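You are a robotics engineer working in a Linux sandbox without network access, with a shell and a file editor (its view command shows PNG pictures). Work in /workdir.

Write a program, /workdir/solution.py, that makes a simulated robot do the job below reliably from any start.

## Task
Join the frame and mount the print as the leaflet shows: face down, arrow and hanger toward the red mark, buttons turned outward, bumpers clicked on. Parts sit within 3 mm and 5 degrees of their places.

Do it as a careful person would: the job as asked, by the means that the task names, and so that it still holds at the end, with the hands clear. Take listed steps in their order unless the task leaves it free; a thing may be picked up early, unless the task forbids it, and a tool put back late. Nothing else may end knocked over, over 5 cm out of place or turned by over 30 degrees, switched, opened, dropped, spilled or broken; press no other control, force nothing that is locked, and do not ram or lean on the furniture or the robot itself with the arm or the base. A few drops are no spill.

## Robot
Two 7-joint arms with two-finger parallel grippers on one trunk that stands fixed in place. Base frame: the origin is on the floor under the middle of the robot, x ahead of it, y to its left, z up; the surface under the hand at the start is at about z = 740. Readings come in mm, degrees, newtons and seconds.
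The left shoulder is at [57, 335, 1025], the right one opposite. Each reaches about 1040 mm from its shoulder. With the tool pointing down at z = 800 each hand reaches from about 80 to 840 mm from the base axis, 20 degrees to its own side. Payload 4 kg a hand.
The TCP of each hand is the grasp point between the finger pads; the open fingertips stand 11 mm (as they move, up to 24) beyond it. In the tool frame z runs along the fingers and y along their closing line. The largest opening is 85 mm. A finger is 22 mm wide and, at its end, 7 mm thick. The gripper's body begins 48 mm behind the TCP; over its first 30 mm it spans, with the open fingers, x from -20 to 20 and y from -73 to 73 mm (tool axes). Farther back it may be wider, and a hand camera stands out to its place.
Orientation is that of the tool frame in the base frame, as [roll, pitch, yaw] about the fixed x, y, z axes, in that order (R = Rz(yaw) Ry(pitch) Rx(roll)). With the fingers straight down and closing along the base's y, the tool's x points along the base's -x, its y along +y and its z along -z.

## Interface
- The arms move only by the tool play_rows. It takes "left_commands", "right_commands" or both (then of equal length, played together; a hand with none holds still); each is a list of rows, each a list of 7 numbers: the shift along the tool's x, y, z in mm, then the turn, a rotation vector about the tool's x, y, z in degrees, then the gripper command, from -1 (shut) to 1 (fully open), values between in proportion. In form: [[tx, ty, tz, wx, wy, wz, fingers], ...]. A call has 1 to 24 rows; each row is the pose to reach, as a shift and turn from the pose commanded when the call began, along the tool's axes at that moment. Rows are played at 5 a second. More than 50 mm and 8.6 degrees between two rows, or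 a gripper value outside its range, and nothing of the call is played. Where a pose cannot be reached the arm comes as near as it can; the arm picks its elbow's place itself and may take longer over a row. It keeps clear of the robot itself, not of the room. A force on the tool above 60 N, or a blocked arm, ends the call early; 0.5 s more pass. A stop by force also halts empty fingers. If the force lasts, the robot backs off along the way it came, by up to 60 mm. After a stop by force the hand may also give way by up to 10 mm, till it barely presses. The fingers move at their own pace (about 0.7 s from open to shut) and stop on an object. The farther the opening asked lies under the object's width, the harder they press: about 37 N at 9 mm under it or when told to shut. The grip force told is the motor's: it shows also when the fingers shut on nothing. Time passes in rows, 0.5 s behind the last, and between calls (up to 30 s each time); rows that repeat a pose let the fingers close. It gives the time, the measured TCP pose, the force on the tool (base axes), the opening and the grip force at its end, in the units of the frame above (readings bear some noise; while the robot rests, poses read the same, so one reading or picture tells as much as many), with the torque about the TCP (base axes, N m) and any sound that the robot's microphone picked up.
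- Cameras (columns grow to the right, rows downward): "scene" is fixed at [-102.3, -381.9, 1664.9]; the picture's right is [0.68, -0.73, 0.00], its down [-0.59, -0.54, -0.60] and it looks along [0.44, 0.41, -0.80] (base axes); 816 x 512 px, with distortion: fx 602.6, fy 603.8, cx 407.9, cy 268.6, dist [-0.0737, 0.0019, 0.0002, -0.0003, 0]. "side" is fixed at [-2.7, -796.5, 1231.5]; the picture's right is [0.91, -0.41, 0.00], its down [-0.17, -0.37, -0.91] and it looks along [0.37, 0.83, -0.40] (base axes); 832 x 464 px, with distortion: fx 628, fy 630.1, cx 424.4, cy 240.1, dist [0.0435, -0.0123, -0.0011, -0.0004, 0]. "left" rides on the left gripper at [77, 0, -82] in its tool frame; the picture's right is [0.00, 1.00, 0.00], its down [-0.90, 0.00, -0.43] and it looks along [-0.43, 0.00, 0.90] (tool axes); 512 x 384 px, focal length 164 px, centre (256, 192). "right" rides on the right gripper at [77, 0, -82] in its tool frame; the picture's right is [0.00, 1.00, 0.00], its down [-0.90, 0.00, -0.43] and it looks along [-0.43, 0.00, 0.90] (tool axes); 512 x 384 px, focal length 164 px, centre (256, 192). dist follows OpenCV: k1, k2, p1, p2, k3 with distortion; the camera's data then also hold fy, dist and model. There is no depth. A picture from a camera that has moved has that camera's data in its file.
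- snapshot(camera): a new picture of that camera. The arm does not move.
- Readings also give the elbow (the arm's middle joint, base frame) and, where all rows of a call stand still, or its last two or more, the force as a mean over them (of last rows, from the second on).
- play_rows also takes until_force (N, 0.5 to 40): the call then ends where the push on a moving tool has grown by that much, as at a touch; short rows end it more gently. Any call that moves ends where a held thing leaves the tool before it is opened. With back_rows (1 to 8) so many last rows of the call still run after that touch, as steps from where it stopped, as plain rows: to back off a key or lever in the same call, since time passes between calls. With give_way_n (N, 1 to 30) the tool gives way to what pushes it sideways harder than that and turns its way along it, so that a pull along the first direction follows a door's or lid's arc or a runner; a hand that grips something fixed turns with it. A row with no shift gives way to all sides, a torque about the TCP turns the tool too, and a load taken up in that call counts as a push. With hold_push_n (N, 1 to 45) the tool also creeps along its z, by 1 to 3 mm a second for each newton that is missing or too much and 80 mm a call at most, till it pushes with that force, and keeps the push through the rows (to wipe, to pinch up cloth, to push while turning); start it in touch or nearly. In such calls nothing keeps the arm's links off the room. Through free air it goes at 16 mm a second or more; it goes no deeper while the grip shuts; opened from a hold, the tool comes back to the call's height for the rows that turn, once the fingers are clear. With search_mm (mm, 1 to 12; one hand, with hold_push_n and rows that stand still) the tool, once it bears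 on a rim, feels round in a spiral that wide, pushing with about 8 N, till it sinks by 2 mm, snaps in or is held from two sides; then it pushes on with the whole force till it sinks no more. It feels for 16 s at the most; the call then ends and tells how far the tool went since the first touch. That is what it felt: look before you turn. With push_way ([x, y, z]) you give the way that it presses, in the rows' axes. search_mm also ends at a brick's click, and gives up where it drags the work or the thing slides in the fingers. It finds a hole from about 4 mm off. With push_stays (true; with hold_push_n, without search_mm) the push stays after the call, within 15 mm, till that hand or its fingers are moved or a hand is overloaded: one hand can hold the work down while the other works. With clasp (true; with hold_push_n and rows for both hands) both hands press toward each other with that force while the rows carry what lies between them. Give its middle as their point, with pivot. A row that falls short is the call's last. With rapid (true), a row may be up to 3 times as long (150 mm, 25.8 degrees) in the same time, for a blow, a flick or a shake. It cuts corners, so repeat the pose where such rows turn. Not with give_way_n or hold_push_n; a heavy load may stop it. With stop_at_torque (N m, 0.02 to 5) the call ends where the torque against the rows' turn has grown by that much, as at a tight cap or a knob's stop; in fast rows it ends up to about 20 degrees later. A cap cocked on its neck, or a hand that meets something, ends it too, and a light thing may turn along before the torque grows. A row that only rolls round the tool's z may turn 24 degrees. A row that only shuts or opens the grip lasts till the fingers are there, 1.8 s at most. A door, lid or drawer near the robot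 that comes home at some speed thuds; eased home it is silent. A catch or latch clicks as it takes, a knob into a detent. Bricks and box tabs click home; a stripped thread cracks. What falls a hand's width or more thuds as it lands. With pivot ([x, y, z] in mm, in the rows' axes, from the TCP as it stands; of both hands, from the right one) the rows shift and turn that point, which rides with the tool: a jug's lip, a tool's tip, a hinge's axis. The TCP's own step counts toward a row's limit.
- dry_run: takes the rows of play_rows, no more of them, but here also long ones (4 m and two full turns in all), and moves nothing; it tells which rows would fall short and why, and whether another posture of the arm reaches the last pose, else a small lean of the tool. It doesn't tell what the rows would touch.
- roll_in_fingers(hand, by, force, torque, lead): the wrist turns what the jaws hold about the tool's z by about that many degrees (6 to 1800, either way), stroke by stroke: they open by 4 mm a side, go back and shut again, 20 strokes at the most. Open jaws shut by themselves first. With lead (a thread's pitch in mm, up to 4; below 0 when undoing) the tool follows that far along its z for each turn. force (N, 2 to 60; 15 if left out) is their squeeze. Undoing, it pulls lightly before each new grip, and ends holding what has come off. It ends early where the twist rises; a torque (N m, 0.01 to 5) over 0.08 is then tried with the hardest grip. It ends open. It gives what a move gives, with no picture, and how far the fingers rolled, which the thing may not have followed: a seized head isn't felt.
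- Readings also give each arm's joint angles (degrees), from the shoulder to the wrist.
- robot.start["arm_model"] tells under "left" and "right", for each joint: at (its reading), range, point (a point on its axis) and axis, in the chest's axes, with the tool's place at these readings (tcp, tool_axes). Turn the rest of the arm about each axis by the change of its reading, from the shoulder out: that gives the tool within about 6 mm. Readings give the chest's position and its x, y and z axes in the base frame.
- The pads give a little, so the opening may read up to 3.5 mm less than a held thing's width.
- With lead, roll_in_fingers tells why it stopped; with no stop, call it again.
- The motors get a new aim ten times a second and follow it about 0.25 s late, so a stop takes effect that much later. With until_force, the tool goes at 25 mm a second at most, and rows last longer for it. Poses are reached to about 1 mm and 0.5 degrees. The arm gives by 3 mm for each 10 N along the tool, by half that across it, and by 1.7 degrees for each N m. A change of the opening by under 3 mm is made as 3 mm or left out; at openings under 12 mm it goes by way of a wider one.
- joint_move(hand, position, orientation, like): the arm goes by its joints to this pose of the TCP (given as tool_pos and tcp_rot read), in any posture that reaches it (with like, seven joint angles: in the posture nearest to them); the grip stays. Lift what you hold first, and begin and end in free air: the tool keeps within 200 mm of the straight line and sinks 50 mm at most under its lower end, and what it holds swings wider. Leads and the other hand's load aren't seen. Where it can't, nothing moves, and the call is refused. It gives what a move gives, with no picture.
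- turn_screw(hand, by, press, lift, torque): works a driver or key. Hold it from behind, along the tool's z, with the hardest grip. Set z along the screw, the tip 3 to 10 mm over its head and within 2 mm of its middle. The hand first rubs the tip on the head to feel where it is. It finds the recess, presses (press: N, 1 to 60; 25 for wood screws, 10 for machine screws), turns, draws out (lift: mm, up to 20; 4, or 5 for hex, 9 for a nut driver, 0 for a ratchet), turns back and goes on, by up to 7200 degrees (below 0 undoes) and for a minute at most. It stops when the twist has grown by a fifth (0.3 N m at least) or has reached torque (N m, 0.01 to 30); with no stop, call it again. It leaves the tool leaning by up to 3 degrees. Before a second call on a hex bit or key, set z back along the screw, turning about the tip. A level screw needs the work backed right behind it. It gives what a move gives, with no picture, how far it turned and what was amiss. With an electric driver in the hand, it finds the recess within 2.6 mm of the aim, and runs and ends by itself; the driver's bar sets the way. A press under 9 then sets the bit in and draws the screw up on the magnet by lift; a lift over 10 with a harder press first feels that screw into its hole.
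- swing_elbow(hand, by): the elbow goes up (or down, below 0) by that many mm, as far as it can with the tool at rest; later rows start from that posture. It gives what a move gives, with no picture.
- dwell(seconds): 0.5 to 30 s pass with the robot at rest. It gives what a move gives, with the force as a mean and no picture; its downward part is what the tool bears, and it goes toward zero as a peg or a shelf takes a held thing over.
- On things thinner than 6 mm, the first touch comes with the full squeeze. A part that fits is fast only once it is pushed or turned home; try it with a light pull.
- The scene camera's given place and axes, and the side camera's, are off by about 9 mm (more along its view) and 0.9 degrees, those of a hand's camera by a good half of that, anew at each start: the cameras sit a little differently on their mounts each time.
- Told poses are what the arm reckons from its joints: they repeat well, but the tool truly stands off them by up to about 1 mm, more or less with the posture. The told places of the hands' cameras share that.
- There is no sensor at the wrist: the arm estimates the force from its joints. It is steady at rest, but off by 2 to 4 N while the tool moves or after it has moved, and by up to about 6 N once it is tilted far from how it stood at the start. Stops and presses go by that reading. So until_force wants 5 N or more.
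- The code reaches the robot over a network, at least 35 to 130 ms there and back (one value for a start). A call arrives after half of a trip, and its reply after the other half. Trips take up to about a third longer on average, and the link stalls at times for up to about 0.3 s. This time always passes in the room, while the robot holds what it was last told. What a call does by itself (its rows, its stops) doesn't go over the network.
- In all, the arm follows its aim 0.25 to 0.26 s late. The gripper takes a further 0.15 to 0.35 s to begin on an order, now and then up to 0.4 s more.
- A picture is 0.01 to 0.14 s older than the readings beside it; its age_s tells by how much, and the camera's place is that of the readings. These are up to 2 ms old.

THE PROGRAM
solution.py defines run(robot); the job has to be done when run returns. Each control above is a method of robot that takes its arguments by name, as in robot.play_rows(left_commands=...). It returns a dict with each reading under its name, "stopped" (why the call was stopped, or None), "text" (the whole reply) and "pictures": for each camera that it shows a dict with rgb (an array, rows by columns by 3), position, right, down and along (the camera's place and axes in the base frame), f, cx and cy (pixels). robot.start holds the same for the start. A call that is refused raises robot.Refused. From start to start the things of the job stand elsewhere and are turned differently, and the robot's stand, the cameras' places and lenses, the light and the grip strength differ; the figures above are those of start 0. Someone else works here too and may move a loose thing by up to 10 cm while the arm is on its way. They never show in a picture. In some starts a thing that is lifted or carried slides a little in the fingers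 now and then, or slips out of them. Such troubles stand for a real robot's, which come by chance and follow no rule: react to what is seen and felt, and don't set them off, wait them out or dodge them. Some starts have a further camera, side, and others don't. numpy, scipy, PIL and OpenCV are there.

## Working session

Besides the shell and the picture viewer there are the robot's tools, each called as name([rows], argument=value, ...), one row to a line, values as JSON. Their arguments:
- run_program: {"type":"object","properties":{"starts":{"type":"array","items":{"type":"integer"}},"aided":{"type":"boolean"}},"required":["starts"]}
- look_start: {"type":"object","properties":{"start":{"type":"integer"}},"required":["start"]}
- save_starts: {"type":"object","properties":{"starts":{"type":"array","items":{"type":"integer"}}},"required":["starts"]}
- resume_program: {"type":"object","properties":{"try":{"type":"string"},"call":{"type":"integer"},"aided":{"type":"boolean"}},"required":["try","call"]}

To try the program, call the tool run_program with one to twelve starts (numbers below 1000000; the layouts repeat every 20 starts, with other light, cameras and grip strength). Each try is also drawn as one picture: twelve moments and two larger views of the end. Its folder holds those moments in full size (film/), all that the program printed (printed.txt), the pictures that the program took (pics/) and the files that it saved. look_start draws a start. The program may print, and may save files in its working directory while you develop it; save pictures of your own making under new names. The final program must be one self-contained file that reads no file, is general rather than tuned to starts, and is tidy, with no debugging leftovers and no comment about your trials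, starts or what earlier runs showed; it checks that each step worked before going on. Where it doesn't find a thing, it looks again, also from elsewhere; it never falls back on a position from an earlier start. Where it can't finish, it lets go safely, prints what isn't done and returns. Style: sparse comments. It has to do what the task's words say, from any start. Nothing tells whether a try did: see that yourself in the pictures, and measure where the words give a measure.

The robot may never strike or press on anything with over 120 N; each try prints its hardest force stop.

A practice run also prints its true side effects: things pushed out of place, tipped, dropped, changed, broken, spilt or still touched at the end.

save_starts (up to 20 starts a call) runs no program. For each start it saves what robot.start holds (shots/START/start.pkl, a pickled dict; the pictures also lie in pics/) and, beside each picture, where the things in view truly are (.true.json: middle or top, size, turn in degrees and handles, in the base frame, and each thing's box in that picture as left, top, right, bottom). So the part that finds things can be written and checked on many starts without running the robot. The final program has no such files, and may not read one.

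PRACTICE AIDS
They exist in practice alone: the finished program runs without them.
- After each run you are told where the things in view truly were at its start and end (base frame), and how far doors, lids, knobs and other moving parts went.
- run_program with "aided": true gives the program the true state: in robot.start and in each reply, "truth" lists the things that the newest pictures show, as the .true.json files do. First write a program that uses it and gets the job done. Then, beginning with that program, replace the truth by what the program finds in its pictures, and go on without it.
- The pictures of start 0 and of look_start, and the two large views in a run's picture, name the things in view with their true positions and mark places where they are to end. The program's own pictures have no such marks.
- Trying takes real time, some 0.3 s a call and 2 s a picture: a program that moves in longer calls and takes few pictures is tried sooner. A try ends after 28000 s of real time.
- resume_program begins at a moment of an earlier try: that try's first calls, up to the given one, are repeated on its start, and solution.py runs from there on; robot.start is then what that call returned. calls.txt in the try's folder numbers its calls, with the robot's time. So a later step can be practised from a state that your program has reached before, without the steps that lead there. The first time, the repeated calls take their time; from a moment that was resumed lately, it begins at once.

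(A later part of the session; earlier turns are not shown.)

```bash
cd /workdir; ls; ls src dev; wc -l src/*.py; ls runs | tail -20
```

```text
dev
pics
runs
shots
solution.py
src
start0
view
dev:
all1.py
b1.py
base0.py
hooks.py
k1.py
k2.py
m1.py
m2.py
m3.py
mk.sh
off.py
s1.py
sol.py
sum.sh
summ.py
summ.txt
t1.py
t2.py
t3.py
t4.py
t5.py
vis0.py
vw.py

src:
a_head.py
b_hand.py
c_view.py
d_shapes.py
d_small.py
d_space.py
e_job.py
f_keys.py
g_sheets.py
h_back.py
   84 src/a_head.py
  137 src/b_hand.py
  175 src/c_view.py
   95 src/d_shapes.py
   90 src/d_small.py
   27 src/d_space.py
  179 src/e_job.py
  183 src/f_keys.py
   67 src/g_sheets.py
  104 src/h_back.py
 1141 total
017_start4
018_start6
018_start8
019_start13
019_start4
019_start6
019_start8
020_start6
021_start6
022_start6
023_start0
023_start1
023_start10
023_start13
023_start16
023_start2
023_start3
023_start5
023_start7
023_start8
```

```bash
cd /workdir; cat src/a_head.py src/b_hand.py
```

```text
"""Joins a picture frame face down in its jig and mounts the print. Units: mm, degrees, N."""
from functools import cache, cached_property

import cv2
import numpy as np
from scipy import ndimage
from scipy.optimize import least_squares
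from scipy.spatial.transform import Rotation

TABLE = 740.0
BOARD = TABLE + 12
FLOOR = BOARD + 10
BRACKET = BOARD + 18
TOP = FLOOR + 19
LIP = FLOOR + 5
LONG, SHORT = 119.0, 94.0
BITE = 14.0
DOWN = np.diag([-1.0, 1.0, -1.0])
POSTURE = [-20, 15, -35, 90, 10, 80, 90]
SLACK = np.array([1.2, 1.2, 1.2, 0.4, 0.4, 0.4])


class Trouble(Exception):
    """A step cannot be finished."""


class Lost(Trouble):
    """The held thing has left the fingers."""


def turn(v):
    return Rotation.from_rotvec(v, degrees=True).as_matrix()


def rotvec(R):
    return Rotation.from_matrix(R).as_rotvec(degrees=True)


def rz(a):
    c, s = np.cos(np.radians(a)), np.sin(np.radians(a))
    return np.array([[c, -s, 0], [s, c, 0], [0, 0, 1.0]])


def wrap(a, period=360.0):
    return (a + period / 2) % period - period / 2


def axes(pose):
    """A pose is x, y, z, the yaw of the upright tool, and its lean about the base's x and y."""
    return turn([pose[4], pose[5], 0]) @ rz(pose[3]) @ DOWN


def angles(R, near):
    """The yaw and lean of these tool axes, with the yaw next to near."""
    hinge = np.cross([0, 0, -1.0], R[:, 2])
    size = np.linalg.norm(hinge)
    lean = hinge / max(size, 1e-9) * np.degrees(np.arctan2(size, -R[2, 2]))
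    return near + wrap(rotvec(turn(lean).T @ R @ DOWN)[2] - near), lean[:2]


def placed(points, at):
    return np.asarray(points, float) @ rz(at[3]).T + at[:3]


def local(points, at):
    return (np.asarray(points, float) - at[:3]) @ rz(at[3])


def beside(at, x, y, z, yaw=0.0):
    return np.r_[placed([x, y, z], at), at[3] + yaw]


def box(xs, ys, zs):
    return np.array([[x, y, z] for z in zs for x in xs for y in ys], float)


def tip(gap):
    """How far the fingertips stand beyond the TCP at this opening."""
    return 23.8 - 57.15 * (1 - np.sqrt(1 - ((gap / 2 - 4.8) / 57.15) ** 2))


def apart(a, b):
    return np.linalg.norm(np.subtract(a[:2], b[:2]))



class Hand:
    """One arm. want is the pose last asked for, aim the commanded pose as far as it is known, pose the measured one."""

    def __init__(self, robot, name):
        self.robot, self.name, self.side = robot, name, 1 if name == "left" else -1
        model = robot.start["arm_model"][name]
        joints = np.array(model["point"])
        self.shoulder = robot.start["chest position"] + joints[1]
        self.wrist = np.linalg.norm(model["tcp"] - joints[5])
        self.reach = np.linalg.norm(joints[3] - joints[1]) + np.linalg.norm(joints[5] - joints[3]) - 30
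        self.mount, self.datum, self.aim = np.zeros(6), np.zeros(3), np.zeros(6)
        self.heard = ""
        self.read(robot.start)
        self.aim, self.want = self.pose.copy(), self.pose.copy()
        self.opening = min(self.gap, 85.0)

    def read(self, reply):
        R = Rotation.from_euler("xyz", reply[self.name + "_tcp_rot"], degrees=True).as_matrix()
        self.pose = np.r_[reply[self.name + "_tool_pos"] - self.datum, *angles(R, self.aim[3])]
        self.gap = reply[self.name + "_finger_gap"]
        self.force = np.array(reply[self.name + "_wrist_force"])
        self.heard += "".join(line for line in reply["text"].splitlines() if line.startswith("heard"))

    def rebase(self, by):
        self.datum += by
        for pose in self.want, self.aim, self.pose:
            pose[:3] -= by

    def margin(self, point, lean=(0, 0)):
        """How far the tool at this point is from the ends of the arm's reach."""
        span = np.linalg.norm(point[:3] + self.wrist * turn([*lean[:2], 0])[:, 2] - self.shoulder)
        return min(self.reach - span, span - 275)

    def nearest(self, point):
        point = np.array(point[:3], float)
        out = np.r_[(point - self.shoulder)[:2], 0] / apart(point, self.shoulder)
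        return min((point + d * out for d in range(-300, 301, 5) if self.margin(point + d * out) >= 0),
                   key=lambda p: apart(p, point), default=point)

    def twist(self, yaw):
        """How far this yaw is from the middle of the wrist's range; 150 can be reached."""
        return abs(yaw - 135 * self.side)

    def yaws(self, yaw, period):
        """The equal yaws that the wrist can take, nearest to the present one first."""
        first = self.want[3] + wrap(yaw - self.want[3], period)
        return sorted((a for a in first + period * np.arange(-6, 7) if self.twist(a) <= 150), key=lambda a: abs(a - self.want[3]))

    def rows(self, poses):
        R, grip = axes(self.aim), float(np.clip(2 * self.opening / 85 - 1, -1, 1))
        return [[*map(float, R.T @ (q[:3] - self.aim[:3])), *map(float, rotvec(R.T @ axes(q))), grip] for q in poses]

    def play(self, poses, bears=False, **how):
        """Goes through the poses; tells whether a touch that was asked for ended it."""
        while len(poses):
            part, poses = np.array(poses[:20]), poses[20:]
            reply = self.robot.play_rows(**{self.name + "_commands": self.rows(part)}, **how)
            far = np.abs(part[-1] - self.aim).max() > 12
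            self.aim = part[-1].copy()
            self.read(reply)
            why, off = reply["stopped"] or "", self.pose - self.aim
            if why or "hold_push_n" in how:
                self.aim = self.pose.copy()
                self.want[:3] = self.pose[:3]
            elif not bears and not how and (far or np.abs(off).max() > 3):
                self.aim += off - 0.7 * np.clip(off, -SLACK, SLACK)
            if "left the tool" in why:
                raise Lost(f"a part slipped out of the {self.name} hand")
            if "as was asked" in why:
                return True
            if why:
                raise Trouble(f"the {self.name} hand was stopped: {why}")
            if np.abs(self.aim - part[-1]).max() > 10:
                break
        return False

    def go(self, to=None, yaw=None, lean=None, step=40, rate=8, hold=0, **how):
        if to is not None:
            self.want[:3] = to[:3]
        if yaw is not None:
            self.want[3] = yaw
        if lean is not None:
            self.want[4:] = lean
        for _ in range(3):
            way = self.want - self.aim
            n = max(1, int(np.ceil(max(np.linalg.norm(way[:3]) / step, (abs(way[3]) + np.linalg.norm(way[4:])) / rate))))
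            touched = self.play([self.aim + way * min(k / n, 1) for k in range(1, n + hold + 1)], **how)
            if how or np.abs(self.pose - self.want).max() < 4:
                return touched
        raise Trouble(f"the {self.name} hand cannot reach where it was sent")

    def unfold(self):
        """Goes to its side of the board, in a posture that leaves the wrist its whole range."""
        self.want = np.array([420, 430 * self.side, 1070, 90 * self.side, 0, 0], float)
        euler = Rotation.from_matrix(axes(self.want)).as_euler("xyz", degrees=True)
        reply = self.robot.joint_move(hand=self.name, position=(self.want[:3] + self.datum).tolist(), orientation=euler.tolist(), like=POSTURE)
        self.aim = self.want.copy()
        self.read(reply)
        self.aim = self.pose.copy()

    def height(self, z, **how):
        return self.go([*self.want[:2], z], **how)

    def shift(self, by, **how):
        return self.go(self.want[:3] + by, **how)

    def carry(self, grip, place, tilt=(0, 0), **how):
        """Brings the held thing, which lies at grip from the upright tool, to a place; tilt is about the place's x and y."""
        yaw = self.want[3] + wrap(place[3] - grip[3] - self.want[3])
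        lean = rz(place[3])[:, :2] @ tilt
        return self.go(place[:3] - turn(lean) @ rz(yaw) @ grip[:3], yaw, lean[:2], **how)

    def bring(self, point, to, R, **how):
        """Turns the tool to the axes R and takes a point, given in its axes, to a place."""
        return self.go(to[:3] - R @ point, *angles(R, self.want[3]), **how)

    def stay(self, rows=1, **how):
        return self.play([self.aim] * rows, bears=True, **how)

    def grip(self, opening):
        self.opening = opening
        self.stay()
        return self.gap

    def settle(self, to, yaw=None, within=0.6, tries=3):
        """Goes there and corrects the sideways error that the readings show."""
        self.go(to, yaw)
        for _ in range(tries):
            if apart(self.pose, to) <= within:
                break
            self.shift(np.r_[0.8 * (np.asarray(to[:2]) - self.pose[:2]), 0])

    def look(self):
        self.read(self.robot.dwell(seconds=0.5))
        return View(self.robot.snapshot(camera=self.name)["pictures"][self.name], self)
```

```bash
cd /workdir; cat src/c_view.py src/d_shapes.py src/d_small.py src/d_space.py
```

```text
class View:
    """A picture of a hand's camera, with its place corrected by the camera's mount."""

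    def __init__(self, picture, hand):
        self.rgb = picture["rgb"].astype(np.float32)
        self.f, self.centre = picture["f"], np.array([picture["cx"], picture["cy"]]) - 0.5
        self.told = picture["position"] - hand.datum, np.c_[picture["right"], picture["down"], picture["along"]]
        self.pose, self.gap = hand.pose.copy(), hand.gap
        self.pose[:3] = self.told[0] - axes(self.pose) @ [77, 0, -82]
        self.remount(hand.mount)
        self.mask_fingers(3 if hand.mount.any() else 8)

    def remount(self, mount):
        self.eye = self.told[0] + self.told[1] @ mount[:3]
        self.frame = self.told[1] @ turn(mount[3:])

    def mask_fingers(self, m):
        t, g = tip(self.gap), self.gap / 2
        parts = [box((-20, 14 + m), (-40, 40), (-52 + m, -70))]
        for k in 1, -1:
            xs = -11 - m, 11 + m
            parts.append(np.r_[box(xs, (k * (g - m), k * (g + 8 + m)), [t + m]), box(xs, (k * (g - m), k * (g + 16 + m)), [t - 40])])
            parts.append(np.r_[box((-17 - m, 17 + m), (k * (g - m), k * (g + 28)), [t - 36]), box((-22, 22), (k * (8 - m), k * 80), [-62])])
        self.free = np.float32(~self.cover([self.pose[:3] + part @ axes(self.pose).T for part in parts]))
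        self.free[345:] = 0

    @cached_property
    def soft(self):
        return cv2.GaussianBlur(self.rgb, (0, 0), 0.7)

    def cover(self, bodies):
        """The pixels that these convex bodies fill."""
        mask = np.zeros(self.rgb.shape[:2], np.uint8)
        for body in bodies:
            corners = np.round(16 * np.clip(self.pix(body), -2e4, 2e4)).astype(np.int32)
            cv2.fillConvexPoly(mask, cv2.convexHull(corners), 1, shift=4)
        return mask > 0

    def pix(self, points):
        d = (np.asarray(points, float) - self.eye) @ self.frame
        return self.centre + self.f * d[..., :2] / np.maximum(d[..., 2:], 1e-3)

    def ground(self, uv, z):
        ray = np.append((uv - self.centre) / self.f, 1) @ self.frame.T
        return self.eye + ray * (z - self.eye[2]) / ray[2]

    def plan(self, image, at, half, res):
        """The picture laid on the level plane through at; the first index runs along its x."""
        xs, ys = (np.arange(-h, h + res / 2, res) for h in half)
        grid = np.stack([*np.meshgrid(xs, ys, indexing="ij"), np.zeros((len(xs), len(ys)))], -1)
        uv = self.pix(placed(grid, at))
        return sample(image, uv), sample(self.free, uv) > 0.99, grid

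    def edges(self, lines, image, reach, least):
        """Finds where the image falls off to the right of each line. Gives line, column, row, and the probes' count."""
        found, probes = [np.zeros((0, 3))], 0
        ks = np.arange(-reach - 2, reach + 2.01, 0.5)
        for i, (a, b) in enumerate(self.pix(lines)):
            length = np.linalg.norm(b - a)
            if not 3 < length < 3000:
                continue
            e = (b - a) / length
            n = np.array([-e[1], e[0]])
            mid = a + np.linspace(1.5, length - 1.5, int((length - 3) / 2) + 1)[:, None] * e
            uv = mid[:, None] + ks[:, None] * n
            seen = sample(self.free, uv).min(1) > 0.99
            fall = -2 * ndimage.gaussian_filter1d(sum(sample(image, uv + w * e) for w in (-0.7, 0, 0.7)) / 3, 1.2, order=1)
            j = 4 + fall[:, 4:-4].argmax(1)
            before, peak, after = (fall[np.arange(len(j)), j + d] for d in (-1, 0, 1))
            d = ks[j] + 0.25 * (before - after) / np.minimum(before - 2 * peak + after, -1e-6)
            good = seen & (peak > least) & (peak >= before) & (peak >= after)
            found.append(np.c_[np.full(len(j), i), mid + d[:, None] * n][good])
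            probes += seen.sum()
        return np.concatenate(found), probes

    def misfit(self, lines, found):
        uv = self.pix(lines)[found[:, 0].astype(int)]
        e, q = uv[:, 1] - uv[:, 0], found[:, 1:] - uv[:, 0]
        return (e[:, 0] * q[:, 1] - e[:, 1] * q[:, 0]) / np.linalg.norm(e, axis=1)


def sample(image, uv):
    uv = np.clip(uv, -9, 9999).astype(np.float32)
    return cv2.remap(image, uv[..., 0], uv[..., 1], cv2.INTER_LINEAR)


def pale(view):
    return view.rgb.min(2)


def blue(view):
    return view.rgb[..., 2] - (view.rgb[..., 0] + view.rgb[..., 1]) / 2


def ruddy(view):
    return view.rgb @ np.float32([1, -1.55, 0.55])


def dark(view):
    return -view.rgb.max(2)


def tints(view, blur=0.8):
    """Log brightness, and the logs of red over green and of green over blue."""
    r, g, b = np.log(cv2.GaussianBlur(view.rgb, (0, 0), blur) + 6).transpose(2, 0, 1)
    return np.dstack([g, r - g, g - b])


def loop(n, first=0):
    return first + np.c_[np.arange(n), np.roll(np.arange(n), -1)]


def hull(view, points):
    order = cv2.convexHull(view.pix(points).astype(np.float32), returnPoints=False, clockwise=True)[:, 0]
    return np.c_[order, np.roll(order, -1)]


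def fit(views, shape, guess, spread, feature, reaches, pairs=hull, least=3.0):
    """Fits shape(x) to the edges in the views. Gives x and the share of the outline that was found."""
    guess, spread = np.array(guess, float), np.array(spread, float)
    x, loose = guess.copy(), spread > 0
    images = [feature(v) for v in views]
    for reach in reaches:
        points = shape(x)
        links = [pairs(v, points) if callable(pairs) else pairs for v in views]
        found, probes = zip(*[v.edges(points[k], im, reach, least) for v, k, im in zip(views, links, images)])
        soft = max(0.35, reach / 5)

        def errors(y):
            x[loose] = y
            points = shape(x)
            return np.concatenate([v.misfit(points[k], f) for v, k, f in zip(views, links, found)])

        def cost(y):
            e = errors(y)
            return np.r_[np.sign(e) * soft * np.sqrt(np.log1p((e / soft) ** 2)), 0.6 * (y - guess[loose]) / spread[loose]]

        e = errors(least_squares(cost, x[loose], max_nfev=40, x_scale=spread[loose]).x)
    return x, np.sum(np.abs(e) < 0.9) / max(sum(probes), 12)


def mosaic(views, feature, at, half, res):
    """The views' mean plan of a feature, and where any of them saw the plane."""
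    total = weight = 0
    for view in views:
        image, seen, grid = view.plan(feature(view), at, half, res)
        w = seen / np.linalg.norm(placed(grid, at) - view.eye, axis=-1) ** 4
        total, weight = total + image * (w if image.ndim == 2 else w[..., None]), weight + w
    safe = np.maximum(weight, 1e-30)
    return (total / (safe if total.ndim == 2 else safe[..., None])).astype(np.float32), weight > 0, grid


def matches(inside, around, grid, outline, yaws, ring, least, spacing):
    """Places on a plan where the outline is filled by inside and ringed by around: (x, y, yaw, score), best first."""
    res = grid[1, 0, 0] - grid[0, 0, 0]
    n = int((np.linalg.norm(outline, axis=1).max() + ring[1]) / res) + 2
    scores = []
    for yaw in yaws:
        body = np.zeros((2 * n + 1, 2 * n + 1), np.uint8)
        corners = (outline @ rz(yaw)[:2, :2].T / res + n)[:, ::-1]
        cv2.fillPoly(body, [np.round(corners * 16).astype(np.int32)], 1, shift=4)
        away = ndimage.distance_transform_edt(body == 0) * res
        rim = (away > ring[0]) & (away <= ring[1])
        a, b = (cv2.filter2D(im.astype(np.float32), -1, (k / k.sum()).astype(np.float32), borderType=cv2.BORDER_CONSTANT)
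                for im, k in ((inside, body), (around, rim)))
        scores.append(a * b)
    best, which = np.max(scores, 0), np.argmax(scores, 0)
    out = []
    while best.max() > least:
        i = np.unravel_index(best.argmax(), best.shape)
        out.append(np.r_[grid[i][:2], yaws[which[i]], best[i]])
        best[np.linalg.norm(grid - grid[i], axis=-1) < spacing] = 0
    return out


PLATE = box((-108, 108), (-133, 133), (BOARD - BRACKET, FLOOR - BRACKET))
CORNERS = ((1, 1), (-1, 1), (-1, -1), (1, -1))
ELBOW = np.array([[0, 0, 0], [-48, 0, 0], [-48, -12, 0], [-12, -12, 0], [-12, -48, 0], [0, -48, 0]]) + [106.3, 131.3, 0]
BRACKETS = np.concatenate([(ELBOW * [i, j, 1])[::i * j] for i, j in CORNERS])
BRACKET_LINKS = np.concatenate([loop(6, 6 * k) for k in range(4)])
BRACKET_BACKS = BRACKET_LINKS[np.isclose(np.abs(BRACKETS[BRACKET_LINKS]), ELBOW[0]).all(2).any(1)]


def moulding(half):
    """Corners about the middle of the top face; the inner side is toward +y."""
    profile = ((0, -18), (0, -1), (1, 0), (28, 0), (34, -14), (34, -18), (33, -19), (1, -19))
    return np.array([[k * (half - y), y - 14, z] for k in (1, -1) for y, z in profile])


def find_plate(view):
    """The blue plate's place, turned so that its x points at the red mark."""
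    at = np.r_[view.pose[:2], FLOOR, 0]
    t, seen, grid = view.plan(tints(view), at, (400, 500), 2)
    blues = cv2.morphologyEx((seen & (t[..., 1] + t[..., 2] < -0.35)).astype(np.uint8), cv2.MORPH_OPEN, np.ones((5, 5)))
    count, labels = cv2.connectedComponents(blues)
    for k in range(1, count):
        middle, size, yaw = cv2.minAreaRect(grid[labels == k][:, :2].astype(np.float32))
        if abs(min(size) - 216) < 30 and abs(max(size) - 266) < 35:
            for way in (0, 180):
                plate = np.r_[at[:2] + middle, BRACKET, wrap(yaw + way + 90 * (size[0] > size[1]))]
                mark, _, _ = view.plan(tints(view), np.r_[placed([98, 0, FLOOR - BRACKET], plate), plate[3]], (14, 14), 1)
                if np.sum(mark[..., 1] > 0.5) > 15:
                    return plate
    return None


def calibrate(views, jig, mount):
    """Fits the jig's place and the camera's mount together; also gives the worst view's share of the outline."""
    def seen_as(points):
        def shape(x):
            for view in views:
                view.remount(x[4:])
            return placed(points, x)
        return shape

    plate, brackets = seen_as(PLATE), seen_as(BRACKETS)
    guess, spread = np.r_[jig, mount], np.array([30, 30, 0.01, 5, 8, 8, 10, 0.8, 0.8, 0.8])
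    corners = []
    for view in views:
        tries = [fit([view], plate, guess + np.eye(10)[6] * z, spread, blue, (22, 10, 5))[0] for z in (-8, 8)]
        x, _ = max((fit([view], brackets, x, spread, pale, (5, 3, 2), BRACKET_LINKS) for x in tries), key=lambda t: t[1])
        corners.append(view.pix(brackets(x)))

    def errors(x):
        points = brackets(x)
        return np.r_[np.ravel([view.pix(points) - c for view, c in zip(views, corners)]), (x - guess) / spread]

    x = least_squares(errors, guess, loss="soft_l1", x_scale=spread).x
    x, _ = fit(views, brackets, x, spread, pale, (3, 2, 2), BRACKET_LINKS)
    return x[:4], x[4:], min(fit([view], brackets, x, spread / 1000, pale, (2,), BRACKET_LINKS)[1] for view in views)


def hue(view):
    t = tints(view)
    return t[..., 1] - 0.45 * t[..., 2]


def table_hue(view, jig):
    """The hue of the bare table, taken round the board's right end."""
    h, seen, grid = view.plan(hue(view), np.r_[placed([-30, -330, 0], jig)[:2], TABLE, jig[3]], (230, 230), 4)
    return np.median(h[seen & (grid[..., 1] < -125) & (np.abs(grid[..., 0]) < 170)])


def find_mouldings(view, table):
    """The mouldings that lie whole in the view: (half length, place)."""
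    at = np.r_[view.pose[:2], BOARD + 14, 0]
    h, seen, grid = view.plan(hue(view), at, (330, 330), 1.5)
    wood = cv2.morphologyEx((seen & (h > table + 0.045)).astype(np.uint8), cv2.MORPH_OPEN, np.ones((5, 5)))
    count, labels = cv2.connectedComponents(wood, connectivity=4)
    out = []
    for k in range(1, count):
        middle, size, yaw = cv2.minAreaRect(grid[labels == k][:, :2].astype(np.float32))
        if not (140 < max(size) < 255 and 20 < min(size) < 58):
            continue
        yaw += 90 * (size[1] > size[0])
        tries = []
        for half in LONG, SHORT:
            for flip in 0, 180:
                def shape(x):
                    return placed(moulding(half), x)
                place, share = fit([view], shape, [*(at[:2] + middle), BOARD + 19, yaw + flip], [10, 10, 0, 6], ruddy, (9, 5, 2), least=1.5)
                body = (view.plan(np.float32(view.cover([shape(place)])), at, (330, 330), 1.5)[0] > 0.5) & seen
                overlap = np.sum(body & (labels == k)) / np.sum(body | (labels == k))
                tries.append((overlap + 0.3 * share, overlap, half, place))
        _, overlap, half, place = max(tries, key=lambda t: t[0])
        if overlap > 0.72:
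            out.append((half, place))
    return out

def bowtie(length, end, neck):
    return np.array([[length, end, 0], [0, neck, 0], [-length, end, 0], [-length, -end, 0], [0, -neck, 0], [length, -end, 0]]) / 2


SOCKET = bowtie(18.4, 11.5, 6.5)
KEY = np.r_[bowtie(18, 11, 6) + [0, 0, 6.5], bowtie(18, 11, 6) - [0, 0, 6.5]]
WINGS = np.array([[0, 1, 4, 5, 6, 7, 10, 11], [1, 2, 3, 4, 7, 8, 9, 10]])
DISC = np.array([6.9 * rz(a)[:, 0] + [0, 0, 5] for a in range(0, 360, 45)])


def wings(view, points):
    """The outline of a key: what each wing shows beyond the other."""
    uv = view.pix(points).astype(np.float32)
    return np.array([link for own, other in (WINGS, WINGS[::-1]) for link in own[hull(view, points[own])]
                     if cv2.pointPolygonTest(cv2.convexHull(uv[other]), tuple(map(float, uv[link].mean(0))), True) < -0.2])


def colourless(rgb, around, light):
    """Tells what is grey, and lighter or darker than the ground around."""
    if light:
        return (rgb.min(-1) > 1.3 * around.min(-1) + 10) & (rgb.min(-1) > 0.72 * rgb.max(-1))
    colour, ground = rgb - rgb.mean(-1, keepdims=True), around - around.mean(-1, keepdims=True)
    left = (colour * ground).sum(-1) / ((ground ** 2).sum(-1) + 4)
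    shade = rgb.max(-1) / (around.max(-1) + 1)
    return (shade < 0.93) & (shade + 0.45 * left < 1.03) & (left < 0.6)


def specks(view, z, light):
    at = np.r_[view.eye[:2], z, 0]
    rgb, seen, grid = view.plan(view.soft, at, (230, 230), 1)
    spot = colourless(rgb, cv2.medianBlur(rgb.astype(np.uint8), 45).astype(np.float32), light) & seen
    count, labels, stats, _ = cv2.connectedComponentsWithStats(cv2.morphologyEx(spot.astype(np.uint8), cv2.MORPH_OPEN, np.ones((4, 4))))
    border = ndimage.binary_dilation(~seen, iterations=2)
    return [at[:3] + grid[labels == k].mean(0) for k in range(1, count)
            if 70 < stats[k, 4] < 750 and stats[k, 2:4].max() < 42 and not border[labels == k].any()]


def stands_out(view, bodies, light):
    """How well the bodies are filled with grey and ringed by an even ground, 0 to 1."""
    body = view.cover(bodies)
    depth = ndimage.distance_transform_edt(body) - ndimage.distance_transform_edt(~body)
    inside, ring = view.soft[depth > 1.5], view.soft[(depth < -2.5) & (depth > -5) & (view.free > 0)]
    if min(len(inside), len(ring)) < 8:
        return 0.0
    ground = np.median(ring, 0)
    tint = np.abs(ring / (ring.sum(1, keepdims=True) + 1) - ground / ground.sum()).sum(1)
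    return colourless(inside, ground, light).mean() * np.mean((tint < 0.1) & ~colourless(ring, ground, light))


def fit_key(view, guess, yaws):
    tries = []
    for yaw in yaws:
        place, share = fit([view], lambda x: placed(KEY, x), np.r_[guess[:3], yaw], [3, 3, 0, 15], dark, (4, 2.5, 2), wings, 2.0)
        tries.append((place, share))
    place, share = max(tries, key=lambda t: t[1])
    return place, share * stands_out(view, placed(KEY, place)[WINGS], False)


def fit_bumper(view, guess):
    """Fits the bumper's bright top."""
    place, share = fit([view], lambda x: placed(DISC, x), np.r_[guess[:3], 0], [3, 3, 0, 0], pale, (5, 3, 2))
    return place, share * stands_out(view, [placed(DISC, place)], True)


BLADE = np.array([[9, 3.4, 0], [-6.9, 4.1, 0], [-6.9, -4.1, 0], [9, -3.4, 0]])
BUTTONS = (54, -40, 0), (0, -79, -90), (-54, -40, 180), (-54, 40, 180), (0, 79, 90), (54, 40, 0)
STUDS = (-38, -68), (-38, 68)


def brass(view):
    return view.rgb[..., 1] - view.rgb[..., 2]


def fit_button(view, shut):
    """The button's pivot and the way its blade points, from the place that it has when turned outward."""
    tries = [fit([view], lambda x: placed(BLADE, x), shut - [0, 0, 0, a], [2, 2, 0, 15], brass, (5, 3, 2), loop(4)[:3], 4.0) for a in (0, 30, 60, 90)]
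    return max(tries, key=lambda t: t[1])


def find_stud(view, guess):
    """The middle of the stud's grey top, or None."""
    rgb, _, grid = view.plan(view.rgb, guess, (7, 7), 0.25)
    grey = cv2.GaussianBlur(rgb[..., 2] - 0.5 * rgb[..., 0], (0, 0), 2)
    low, high = np.median(grey), grey.max()
    spot = grey > (low + high) / 2
    if high - low < 15 or not 4 < spot.sum() / 16 < 25:
        return None
    return np.r_[placed(grid[spot].mean(0), guess), guess[3]]




def lattice(xs, ys, zs):
    return box(*(np.linspace(a, b, int((b - a) / 5) + 2) for a, b in (xs, ys, zs)))


@cache
def gripper(gap):
    """Points that fill the hand and its camera, in the tool's axes."""
    t, g = tip(gap), gap / 2
    half = np.concatenate([lattice((-11, 11), (g, g + 7.5), (t - 12, t)), lattice((-11, 11), (g, g + 13), (t - 36, t - 12)),
                           lattice((-18, 18), (g, g + 28), (-48, t - 36)), lattice((-20, 20), (0, 64 + gap / 9), (-78, -48)),
                           lattice((30, 100), (0, 24), (-125, -68)), lattice((-64, -30), (0, 20), (-125, -83)),
                           lattice((30, 90), (0, 48), (-168, -135))])
    barrel = [[r * np.cos(a), r * np.sin(a), z] for r, z in ((39, -78), (39, -100), (42, -125), (50, -150), (50, -180)) for a in np.arange(0, 6.28, 0.13)]
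    return np.concatenate([half, half * [1, -1, 1], barrel])


def clearance(pose, points, blocks):
    """The least distance of the hand from upright blocks: (place of the top's middle, half length, half width)."""
    points = pose[:3] + points @ axes(pose).T
    least = np.inf
    for top, *half in blocks:
        p = local(points, top)
        out = np.c_[np.abs(p[:, :2]) - half, p[:, 2]]
        least = min(least, (np.linalg.norm(np.maximum(out, 0), axis=1) + np.minimum(out.max(1), 0)).min())
    return least
```

```bash
cd /workdir; cat src/e_job.py src/f_keys.py
```

```text
class Job:
    def __init__(self, robot):
        self.robot = robot
        self.left, self.right = Hand(robot, "left"), Hand(robot, "right")
        self.hand = self.right
        self.jig = None
        self.stack = FLOOR

    def at(self, x, y, z, yaw=0.0):
        """A place given from the jig's middle, x toward the red mark; z is the base's."""
        return np.r_[placed([x, y, 0], self.jig)[:2], z, self.jig[3] + yaw]

    def park(self, hand):
        if hand.want[2] < 940:
            hand.go(hand.nearest([*hand.want[:2], 940]), lean=(0, 0))
        hand.go([420, 430 * hand.side, 1070], 90 * hand.side, (0, 0))

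    def use(self, hand):
        if hand is not self.hand:
            self.park(self.hand)
            self.hand = hand
        return hand

    def reaching(self, *places):
        """The hand to use for these places: the present one if it will do."""
        return max((self.left, self.right), key=lambda h: min(min(h.margin(p) for p in places), 40) + 1e-3 * (h is self.hand))

    def visit(self, x, y, z, yaw):
        """Looks from a place over the board, or from as near to it as the arm comes."""
        hand, spot = self.hand, self.at(x, y, z, yaw)
        over, yaw = hand.nearest(spot), min(spot[3] + 360 * np.arange(-1, 2), key=hand.twist)
        if hand.want[2] > 1000 and z < 940:
            hand.go(hand.nearest([*over[:2], 940]), yaw, (0, 0))
        hand.go(over, yaw, (0, 0))
        return hand.look()

    def survey(self):
        """Finds the jig; with each hand, feels the height of its floor and calibrates the camera on it."""
        self.left.unfold()
        self.right.unfold()
        for y in 0, 130, -130:
            self.right.go(self.right.nearest([440, y, 1000]), 0, (0, 0))
            self.jig = find_plate(self.right.look())
            if self.jig is not None:
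                break
        else:
            raise Trouble("the jig was not found")
        for hand in self.right, self.left:
            self.use(hand)
            s = hand.side
            hand.go(self.at(0, 0, 940), self.jig[3] + 90 * s)
            rise = self.feel(self.jig, FLOOR, 6)
            if not -6 < rise < 15:
                raise Trouble("the jig's floor was not felt")
            hand.rebase([0, 0, rise])
            hand.height(860)
            hand.opening = 85
            views = [self.visit(*spot) for spot in ((0, 20 * s, 860, 90 * s), (-20, 0, 860, 180), (20, 0, 860, 0),
                                                    (30, -120 * s, 930, 0), (30, 120 * s, 930, 0))]
            jig, hand.mount, share = calibrate(views, self.jig, hand.mount)
            if share < 0.6:
                raise Trouble(f"the {hand.name} camera could not be calibrated on the jig")
            hand.table = table_hue(views[4 if s < 0 else 3], jig)
            if hand is self.right:
                self.jig = jig
            hand.rebase([*(jig - self.jig)[:2], 0])
            log(hand.name, jig, hand.mount, share, hand.datum, hand.table)

    def loose_mouldings(self, view, half):
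        return [p for h, p in find_mouldings(view, self.hand.table)
                if h == half and (np.abs(local(p[:3], self.jig)[:2]) > (108, 133)).any()]

    def take_moulding(self, half, goal):
        """Lifts a moulding; gives the tool's yaw less the moulding's."""
        hand = self.hand
        for spot in (-30, -300, 960, 90 * hand.side), (-30, -380, 900, 90 * hand.side), (60, -300, 940, 180), (-60, -280, 940, 0):
            hand.opening = 85
            found = self.loose_mouldings(self.visit(*spot), half)
            place = max(found, key=lambda p: min(hand.margin(p), 40) - abs(wrap(p[3] - goal[3])) / 20, default=None)
            for _ in range(4):
                if place is None:
                    break
                swing = wrap(goal[3] - place[3])
                plans = [(place[3] + 180 * k, place[3] + 180 * k + s) for k in range(-4, 5) for s in (swing, swing - 360, swing + 360)]
                start, end = min(plans, key=lambda p: max(map(hand.twist, p)) + 0.1 * abs(p[0] - p[1]))
                hand.go([*place[:2], 835], start)
                before, place = place, min(self.loose_mouldings(hand.look(), half), key=lambda p: apart(p, place), default=None)
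                if place is None or apart(place, before) > 8 or abs(wrap(place[3] - before[3])) > 5:
                    continue
                start += wrap(place[3] - start, 180)
                end += wrap(place[3] - before[3])
                hand.opening = 42
                hand.settle([*place[:2], BOARD + 19 + tip(42) + 6], start)
                if not hand.height(BOARD + 7.5 + tip(28), step=4, until_force=8) and 23 < hand.grip(0) < 30:
                    grip = np.r_[local(place[:3], hand.pose), wrap(place[3] - hand.pose[3])]
                    hand.height(835)
                    return grip, end
                hand.grip(42)
                hand.height(835)
                hand.opening = 85
        raise Trouble("a moulding was not found")

    def held_moulding(self, half, grip):
        """Shows the moulding against the jig's floor; gives where it is in the hand, and its pitch."""
        hand = self.hand
        yaw = hand.yaws(self.jig[3] + 90, 180)[0]
        hand.go(placed([30, 0, 0], np.r_[self.jig[:2], 835, yaw]), yaw, (0, 0))
        view = hand.look()

        def shape(x):
            return placed(placed(moulding(half) @ turn([0, x[4], 0]).T, x), view.pose)
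        tries = [fit([view], shape, [x, *grip[1:], 0], [8, 0.7, 1.5, 0.5, 2], lambda v: -blue(v), (7, 3, 2)) for x in range(-48, 49, 12)]
        return max(tries, key=lambda t: t[1])

    def feel(self, spot, level, force=9):
        """Sets the shut fingertips down at a spot; gives the height of the touch over the level."""
        hand = self.hand
        hand.go([*spot[:2], level + tip(0) + 18], lean=(0, 0))
        hand.grip(0)
        hand.height(level + tip(0) - 7, step=3, until_force=force)
        return hand.pose[2] - level - tip(0)

    def seat_long(self, grip, goal):
        """One tip goes in first and finds its bracket, so that the other clears its own."""
        hand = self.hand
        hand.carry(grip, beside(goal, -2.5, 3, 24), (0, 2.5))
        hand.carry(grip, beside(goal, -2.5, 3, 7.7), (0, 2.5), step=4, until_force=8)
        for x, y, z, pitch in (3, 3, 7.7, 2.5), (2.5, 3, 2.5, 0), (2, 3, -3, 0), (0, -4, -1, 0):
            hand.carry(grip, beside(goal, x, y, z), (0, pitch), step=2, rate=1, bears=True)
        hand.grip(42)

    def seat_short(self, grip, goal):
        """Goes in over the brackets; pushed into the mitres, it lines up and sinks."""
        hand = self.hand
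        hand.carry(grip, beside(goal, 0, -5, 26))
        hand.carry(grip, beside(goal, 0, -5, 11), step=4, until_force=8)
        hand.carry(grip, beside(goal, 0, 3, 11), step=3, bears=True)
        hand.carry(grip, beside(goal, 0, 3, -2), step=3, until_force=10)
        log('short down', local(hand.pose[:3] + rz(hand.pose[3]) @ grip[:3], goal))
        hand.grip(42)

    def nudge_short(self, goal):
        hand = self.hand
        hand.grip(42)
        grip = np.array([0, 0, 11.5 - tip(28), 180 * np.round((goal[3] - hand.want[3]) / 180)])
        hand.carry(grip, beside(goal, 0, -2, 30))
        for y, z in (-2, 3), (11.5, 3), (0, 1), (11.5, 1), (0, 1), (0, 30):
            hand.carry(grip, beside(goal, 0, y, z), step=6, until_force=20)

    def lay_moulding(self, half, goal):
        hand = self.use(self.right if self.right.margin(goal) > 0 else self.left)
        for _ in range(5):
            try:
                grip, yaw = self.take_moulding(half, goal)
                seen, share = self.held_moulding(half, grip)
                log('held', grip, seen, share)
                grip[[0, 1, 3]] = seen[[0, 1, 3]]
                hand.go(self.at(0, 0, 835), yaw)
                (self.seat_long if half == LONG else self.seat_short)(grip, goal)
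            except Lost:
                hand.grip(42)
                hand.height(860)
                continue
            hand.height(TOP + tip(0) + 25)
            rise = self.feel(goal, TOP)
            log('probe', rise)
            if rise > 1.5 and half == SHORT:
                hand.height(TOP + tip(0) + 25)
                self.nudge_short(goal)
                rise = self.feel(goal, TOP)
                log('probe2', rise)
            hand.height(835)
            return

    def lay_frame(self):
        for half, spot in (LONG, (80, 0, TOP, 90)), (LONG, (-80, 0, TOP, -90)), (SHORT, (0, 105, TOP, 180)), (SHORT, (0, -105, TOP, 0)):
            self.lay_moulding(half, self.at(*spot))

    def sight_jig(self):
        """The board is loose, so the jig is looked up again."""
        self.hand.opening = 85
        view = self.visit(0, 20 * self.hand.side, 880, 90 * self.hand.side)
        jig, share = fit([view], lambda x: placed(BRACKETS, x), self.jig, [8, 8, 0, 1.5], pale, (10, 5, 2), BRACKET_BACKS)
        log('jig', jig - self.jig, share)
        if share < 0.5:
            raise Trouble("the jig was not found again")
        self.jig = jig
        return view

    def ground(self, point):
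        """The height of the top under a point."""
        x, y, _ = local(point[:3], self.jig)
        for (a, b), level in ((66, 91), self.stack), ((SHORT, LONG), TOP), ((108, 133), FLOOR):
            if abs(x) < a and abs(y) < b:
                return level
        return BOARD if abs(x + 30) < 172 and abs(y) < 440 else TABLE

    def blocks(self):
        """What the hand has to keep clear of."""
        out = []
        for k in 1, -1:
            out += [(self.at(77 * k, 0, TOP), 17, LONG), (self.at(0, 102 * k, TOP), SHORT, 17)]
        for i, j in CORNERS:
            out += [(self.at(82 * i, 125 * j, BRACKET), 24, 6), (self.at(100 * i, 107 * j, BRACKET), 6, 24)]
        for x in -165, -79, 6, 88:
            out += [(self.at(x, 295, BOARD + 130), 4, 90)] * (self.stack == FLOOR) + [(self.at(x, 216, BRACKET + 1), 9, 11)]
        return out + [(self.at(0, 0, FLOOR), 108, 133)]

    def sockets(self):
        return [self.at(81.1 * i, 106.1 * j, TOP, -45 * i * j) for i, j in CORNERS]

    def small_parts(self, view, light, rise):
        """Where grey specks stand on the tops; rise is their height over these."""
        for speck in specks(view, BOARD + rise, light):
            for level in TOP, self.stack, FLOOR, BOARD, TABLE:
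                point = view.ground(view.pix(speck), level + rise)
                if self.ground(point) == level:
                    yield point
                    break

    def loose_keys(self, view):
        found = [fit_key(view, p, range(0, 180, 30)) for p in self.small_parts(view, False, 6.5)
                 if min(apart(p, s) for s in self.sockets()) > 14]
        log('keys', [np.r_[p, s] for p, s in found if s > .4])
        return [p for p, score in found if score > 0.62]

    def search(self, find, count, good):
        """Looks round the jig till a good part is seen, or as many as are left."""
        seen = []
        for spot in ((-20, -70, 905, 0), (-20, 70, 905, 0), (0, 0, 905, 90 * self.hand.side), (0, 70, 905, 270), (0, -90, 905, 90),
                     (-90, 0, 905, 0), (60, 0, 905, 180), (0, -250, 905, 90), (-60, 280, 960, 0)):
            self.hand.opening = 85
            for part in find(self.visit(*spot)):
                if all(apart(part, p) > 8 for p in seen):
                    seen.append(part)
            if len(seen) >= count or any(map(good, seen)):
                break
        return seen

    def plan_pinch(self, hand, part, sides):
        """The tool's pose and opening for a small part; sides are (yaw, width, length, penalty). Skew and lean find room."""
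        plans = [(penalty + abs(skew) / 24 + abs(pitch) / 20 + 2 * bool(skew or pitch) + hand.twist(yaw) / 200, yaw + skew, pitch, width,
                  width + 8 + length * abs(np.sin(np.radians(skew))))
                 for side, width, length, penalty in sides for yaw in hand.yaws(side, 360)
                 for skew in ((0, 12, -12, 24, -24) if length else (0,)) for pitch in (0, 12, -12, 22, -22) if hand.twist(yaw + skew) <= 150]
        blocks, best = self.blocks(), (np.inf, None, None)
        for penalty, yaw, pitch, width, opening in sorted(plans):
            pose = np.r_[0, 0, 0, yaw, rz(yaw)[:2, 1] * pitch]
            pose[:3] = part[:3] - tip(width) * axes(pose)[:, 2]
            if penalty < best[0] and hand.margin(pose, pose[4:]) > 0:
                room = clearance(pose, gripper(opening), blocks)
                best = min(best, (penalty + 4 * max(3 - room, 0) + 0.5 * max(6 - room, 0), pose, opening), key=lambda t: t[0])
        return best

    def pinch(self, part, pose, opening, refit, widths):
        """Looks at the part from close by and lifts it; gives the place of its foot from the tool, or None."""
        hand = self.hand
        hand.opening = opening
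        hand.go(hand.nearest([*pose[:2], 905]), pose[3], pose[4:])
        hand.go(pose[:3] + [0, 0, 60])
        seen, score = refit(hand.look(), part)
        log('pinch', pose, opening, 'seen', seen, seen - part, score)
        if score < 0.5 or apart(seen, part) > 5:
            return None
        pose = pose + np.r_[seen - part, 0, 0]
        hand.settle(pose[:3] + [0, 0, 18], pose[3])
        held = not hand.height(pose[2], step=4, until_force=7) and widths[0] < hand.grip(0) < widths[1]
        grip = np.r_[local([*seen[:2], self.ground(seen)], hand.pose), 0] * [1, 0, 1, 0]
        log('grip', grip, hand.gap)
        if not held:
            hand.grip(opening)
        hand.height(pose[2] + 50)
        return grip if held else None

    def put_down(self, grip, x, y):
        """Stands the held part inside the frame, with the tool leaning as it does."""
        hand = self.hand
        hand.go(hand.nearest([*hand.want[:2], 905]))
        over = self.at(x, y, self.stack)[:3] - rz(hand.want[3]) @ grip[:3]
        hand.go([*over[:2], 905])
        hand.height(over[2] + 20)
        hand.height(over[2] - 5, step=2, until_force=6)
        hand.grip(hand.gap + 12)
        hand.height(860)

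    def take_key(self, hand, count):
        """Lifts a key, with this hand if it reaches one. Also tells whether it is held square on its long sides."""
        def plan(key):
            return self.plan_pinch(hand, key, [(key[3] + 90 * k, *((11, 18, 0), (18, 11, 2.5))[k % 2]) for k in range(4)])

        self.use(hand)
        keys = self.search(self.loose_keys, count, lambda p: p[2] > FLOOR or plan(p)[0] < 2)
        if not keys:
            raise Trouble("a key was not found")
        if all(plan(p)[1] is None for p in keys):
            hand = self.use(self.left if hand is self.right else self.right)
        key = min(keys, key=lambda p: plan(p)[0] - 9 * (p[2] > FLOOR))
        _, pose, opening = plan(key)
        if pose is None:
            raise Trouble("a key is out of reach")
        grip = self.pinch(key, pose, opening, lambda view, p: fit_key(view, p, [p[3]]), (9, 20))
        return grip, abs(wrap(pose[3] - key[3], 180)) < 5 and not pose[4:].any() and hand.gap < 12.5

    def insert_key(self, grip, socket):
        """Dips one corner in, slides it into the socket's corner and stands the key up; tells whether it sank."""
        hand = self.hand
        socket[3] = hand.yaws(socket[3], 180)[0]
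        hand.go(hand.nearest([*hand.want[:2], 905]))
        hand.go(hand.nearest(self.at(0, 0, 905)), socket[3])
        hand.carry(grip, beside(socket, 10, 0, 30))
        seen, share = fit([hand.look()], lambda x: placed(SOCKET, x), socket, [2, 2, 0, 0], lambda v: -v.rgb[..., 0], (4, 2, 2), loop(6))
        log('socket', seen - socket, share)
        if share < 0.5:
            return False
        socket[:2] = seen[:2]
        way = max(np.array(CORNERS) * [0.6, 0.8], key=lambda w: hand.margin(socket + [0, 0, 30, 0], rz(socket[3])[:, :2] @ [-12 * w[1], 12 * w[0]]))

        def put(along, z, tilt, **how):
            hand.carry(grip, beside(socket, *(along * way), z), (-tilt * way[1], tilt * way[0]), **how)
            log(way, local(hand.pose[:3] + turn([*hand.pose[4:], 0]) @ rz(hand.pose[3]) @ grip[:3], socket), hand.force)
        put(-2.8, 6, 12)
        put(-2.8, -2.3, 12, step=2, bears=True)
        put(2.8, -2.3, 12, step=1.5, bears=True)
        put(2.2, -3.5, 0, rate=2, bears=True)
        put(0.3, -7.5, 0, step=2, bears=True)
        return hand.pose[2] + grip[2] < TOP - 4

    def press(self, spot, level, force=40):
        """Presses down with the shut fingertips; gives the height over the level at which they stay."""
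        hand = self.hand
        hand.height(max(hand.want[2], level + tip(0) + 25))
        log('stands', self.feel(spot, level, 6))
        hand.stay(8, hold_push_n=force)
        rise = hand.pose[2] - level - tip(0)
        log('pressed', rise, hand.force)
        hand.height(level + tip(0) + 45)
        return rise

    def set_key(self, socket, count):
        hand = self.reaching(socket + [0, 0, 50, 0])
        for attempt in range(8):
            try:
                grip, square = self.take_key(hand, count)
                if grip is None:
                    continue
                if square and self.hand is hand and self.insert_key(grip, socket):
                    hand.grip(hand.gap + 10)
                    if self.press(socket, TOP) < 1.5:
                        return
                    break
                self.put_down(grip, 0, (0, 35, -35)[attempt % 3])
            except Lost:
                self.hand.grip(30)
                self.hand.height(860)
        raise Trouble("a key did not go into its socket")

    def join_frame(self):
        self.sight_jig()
        for done, socket in enumerate(sorted(self.sockets(), key=lambda s: self.right.margin(s))):
            self.set_key(socket, 4 - done)
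```

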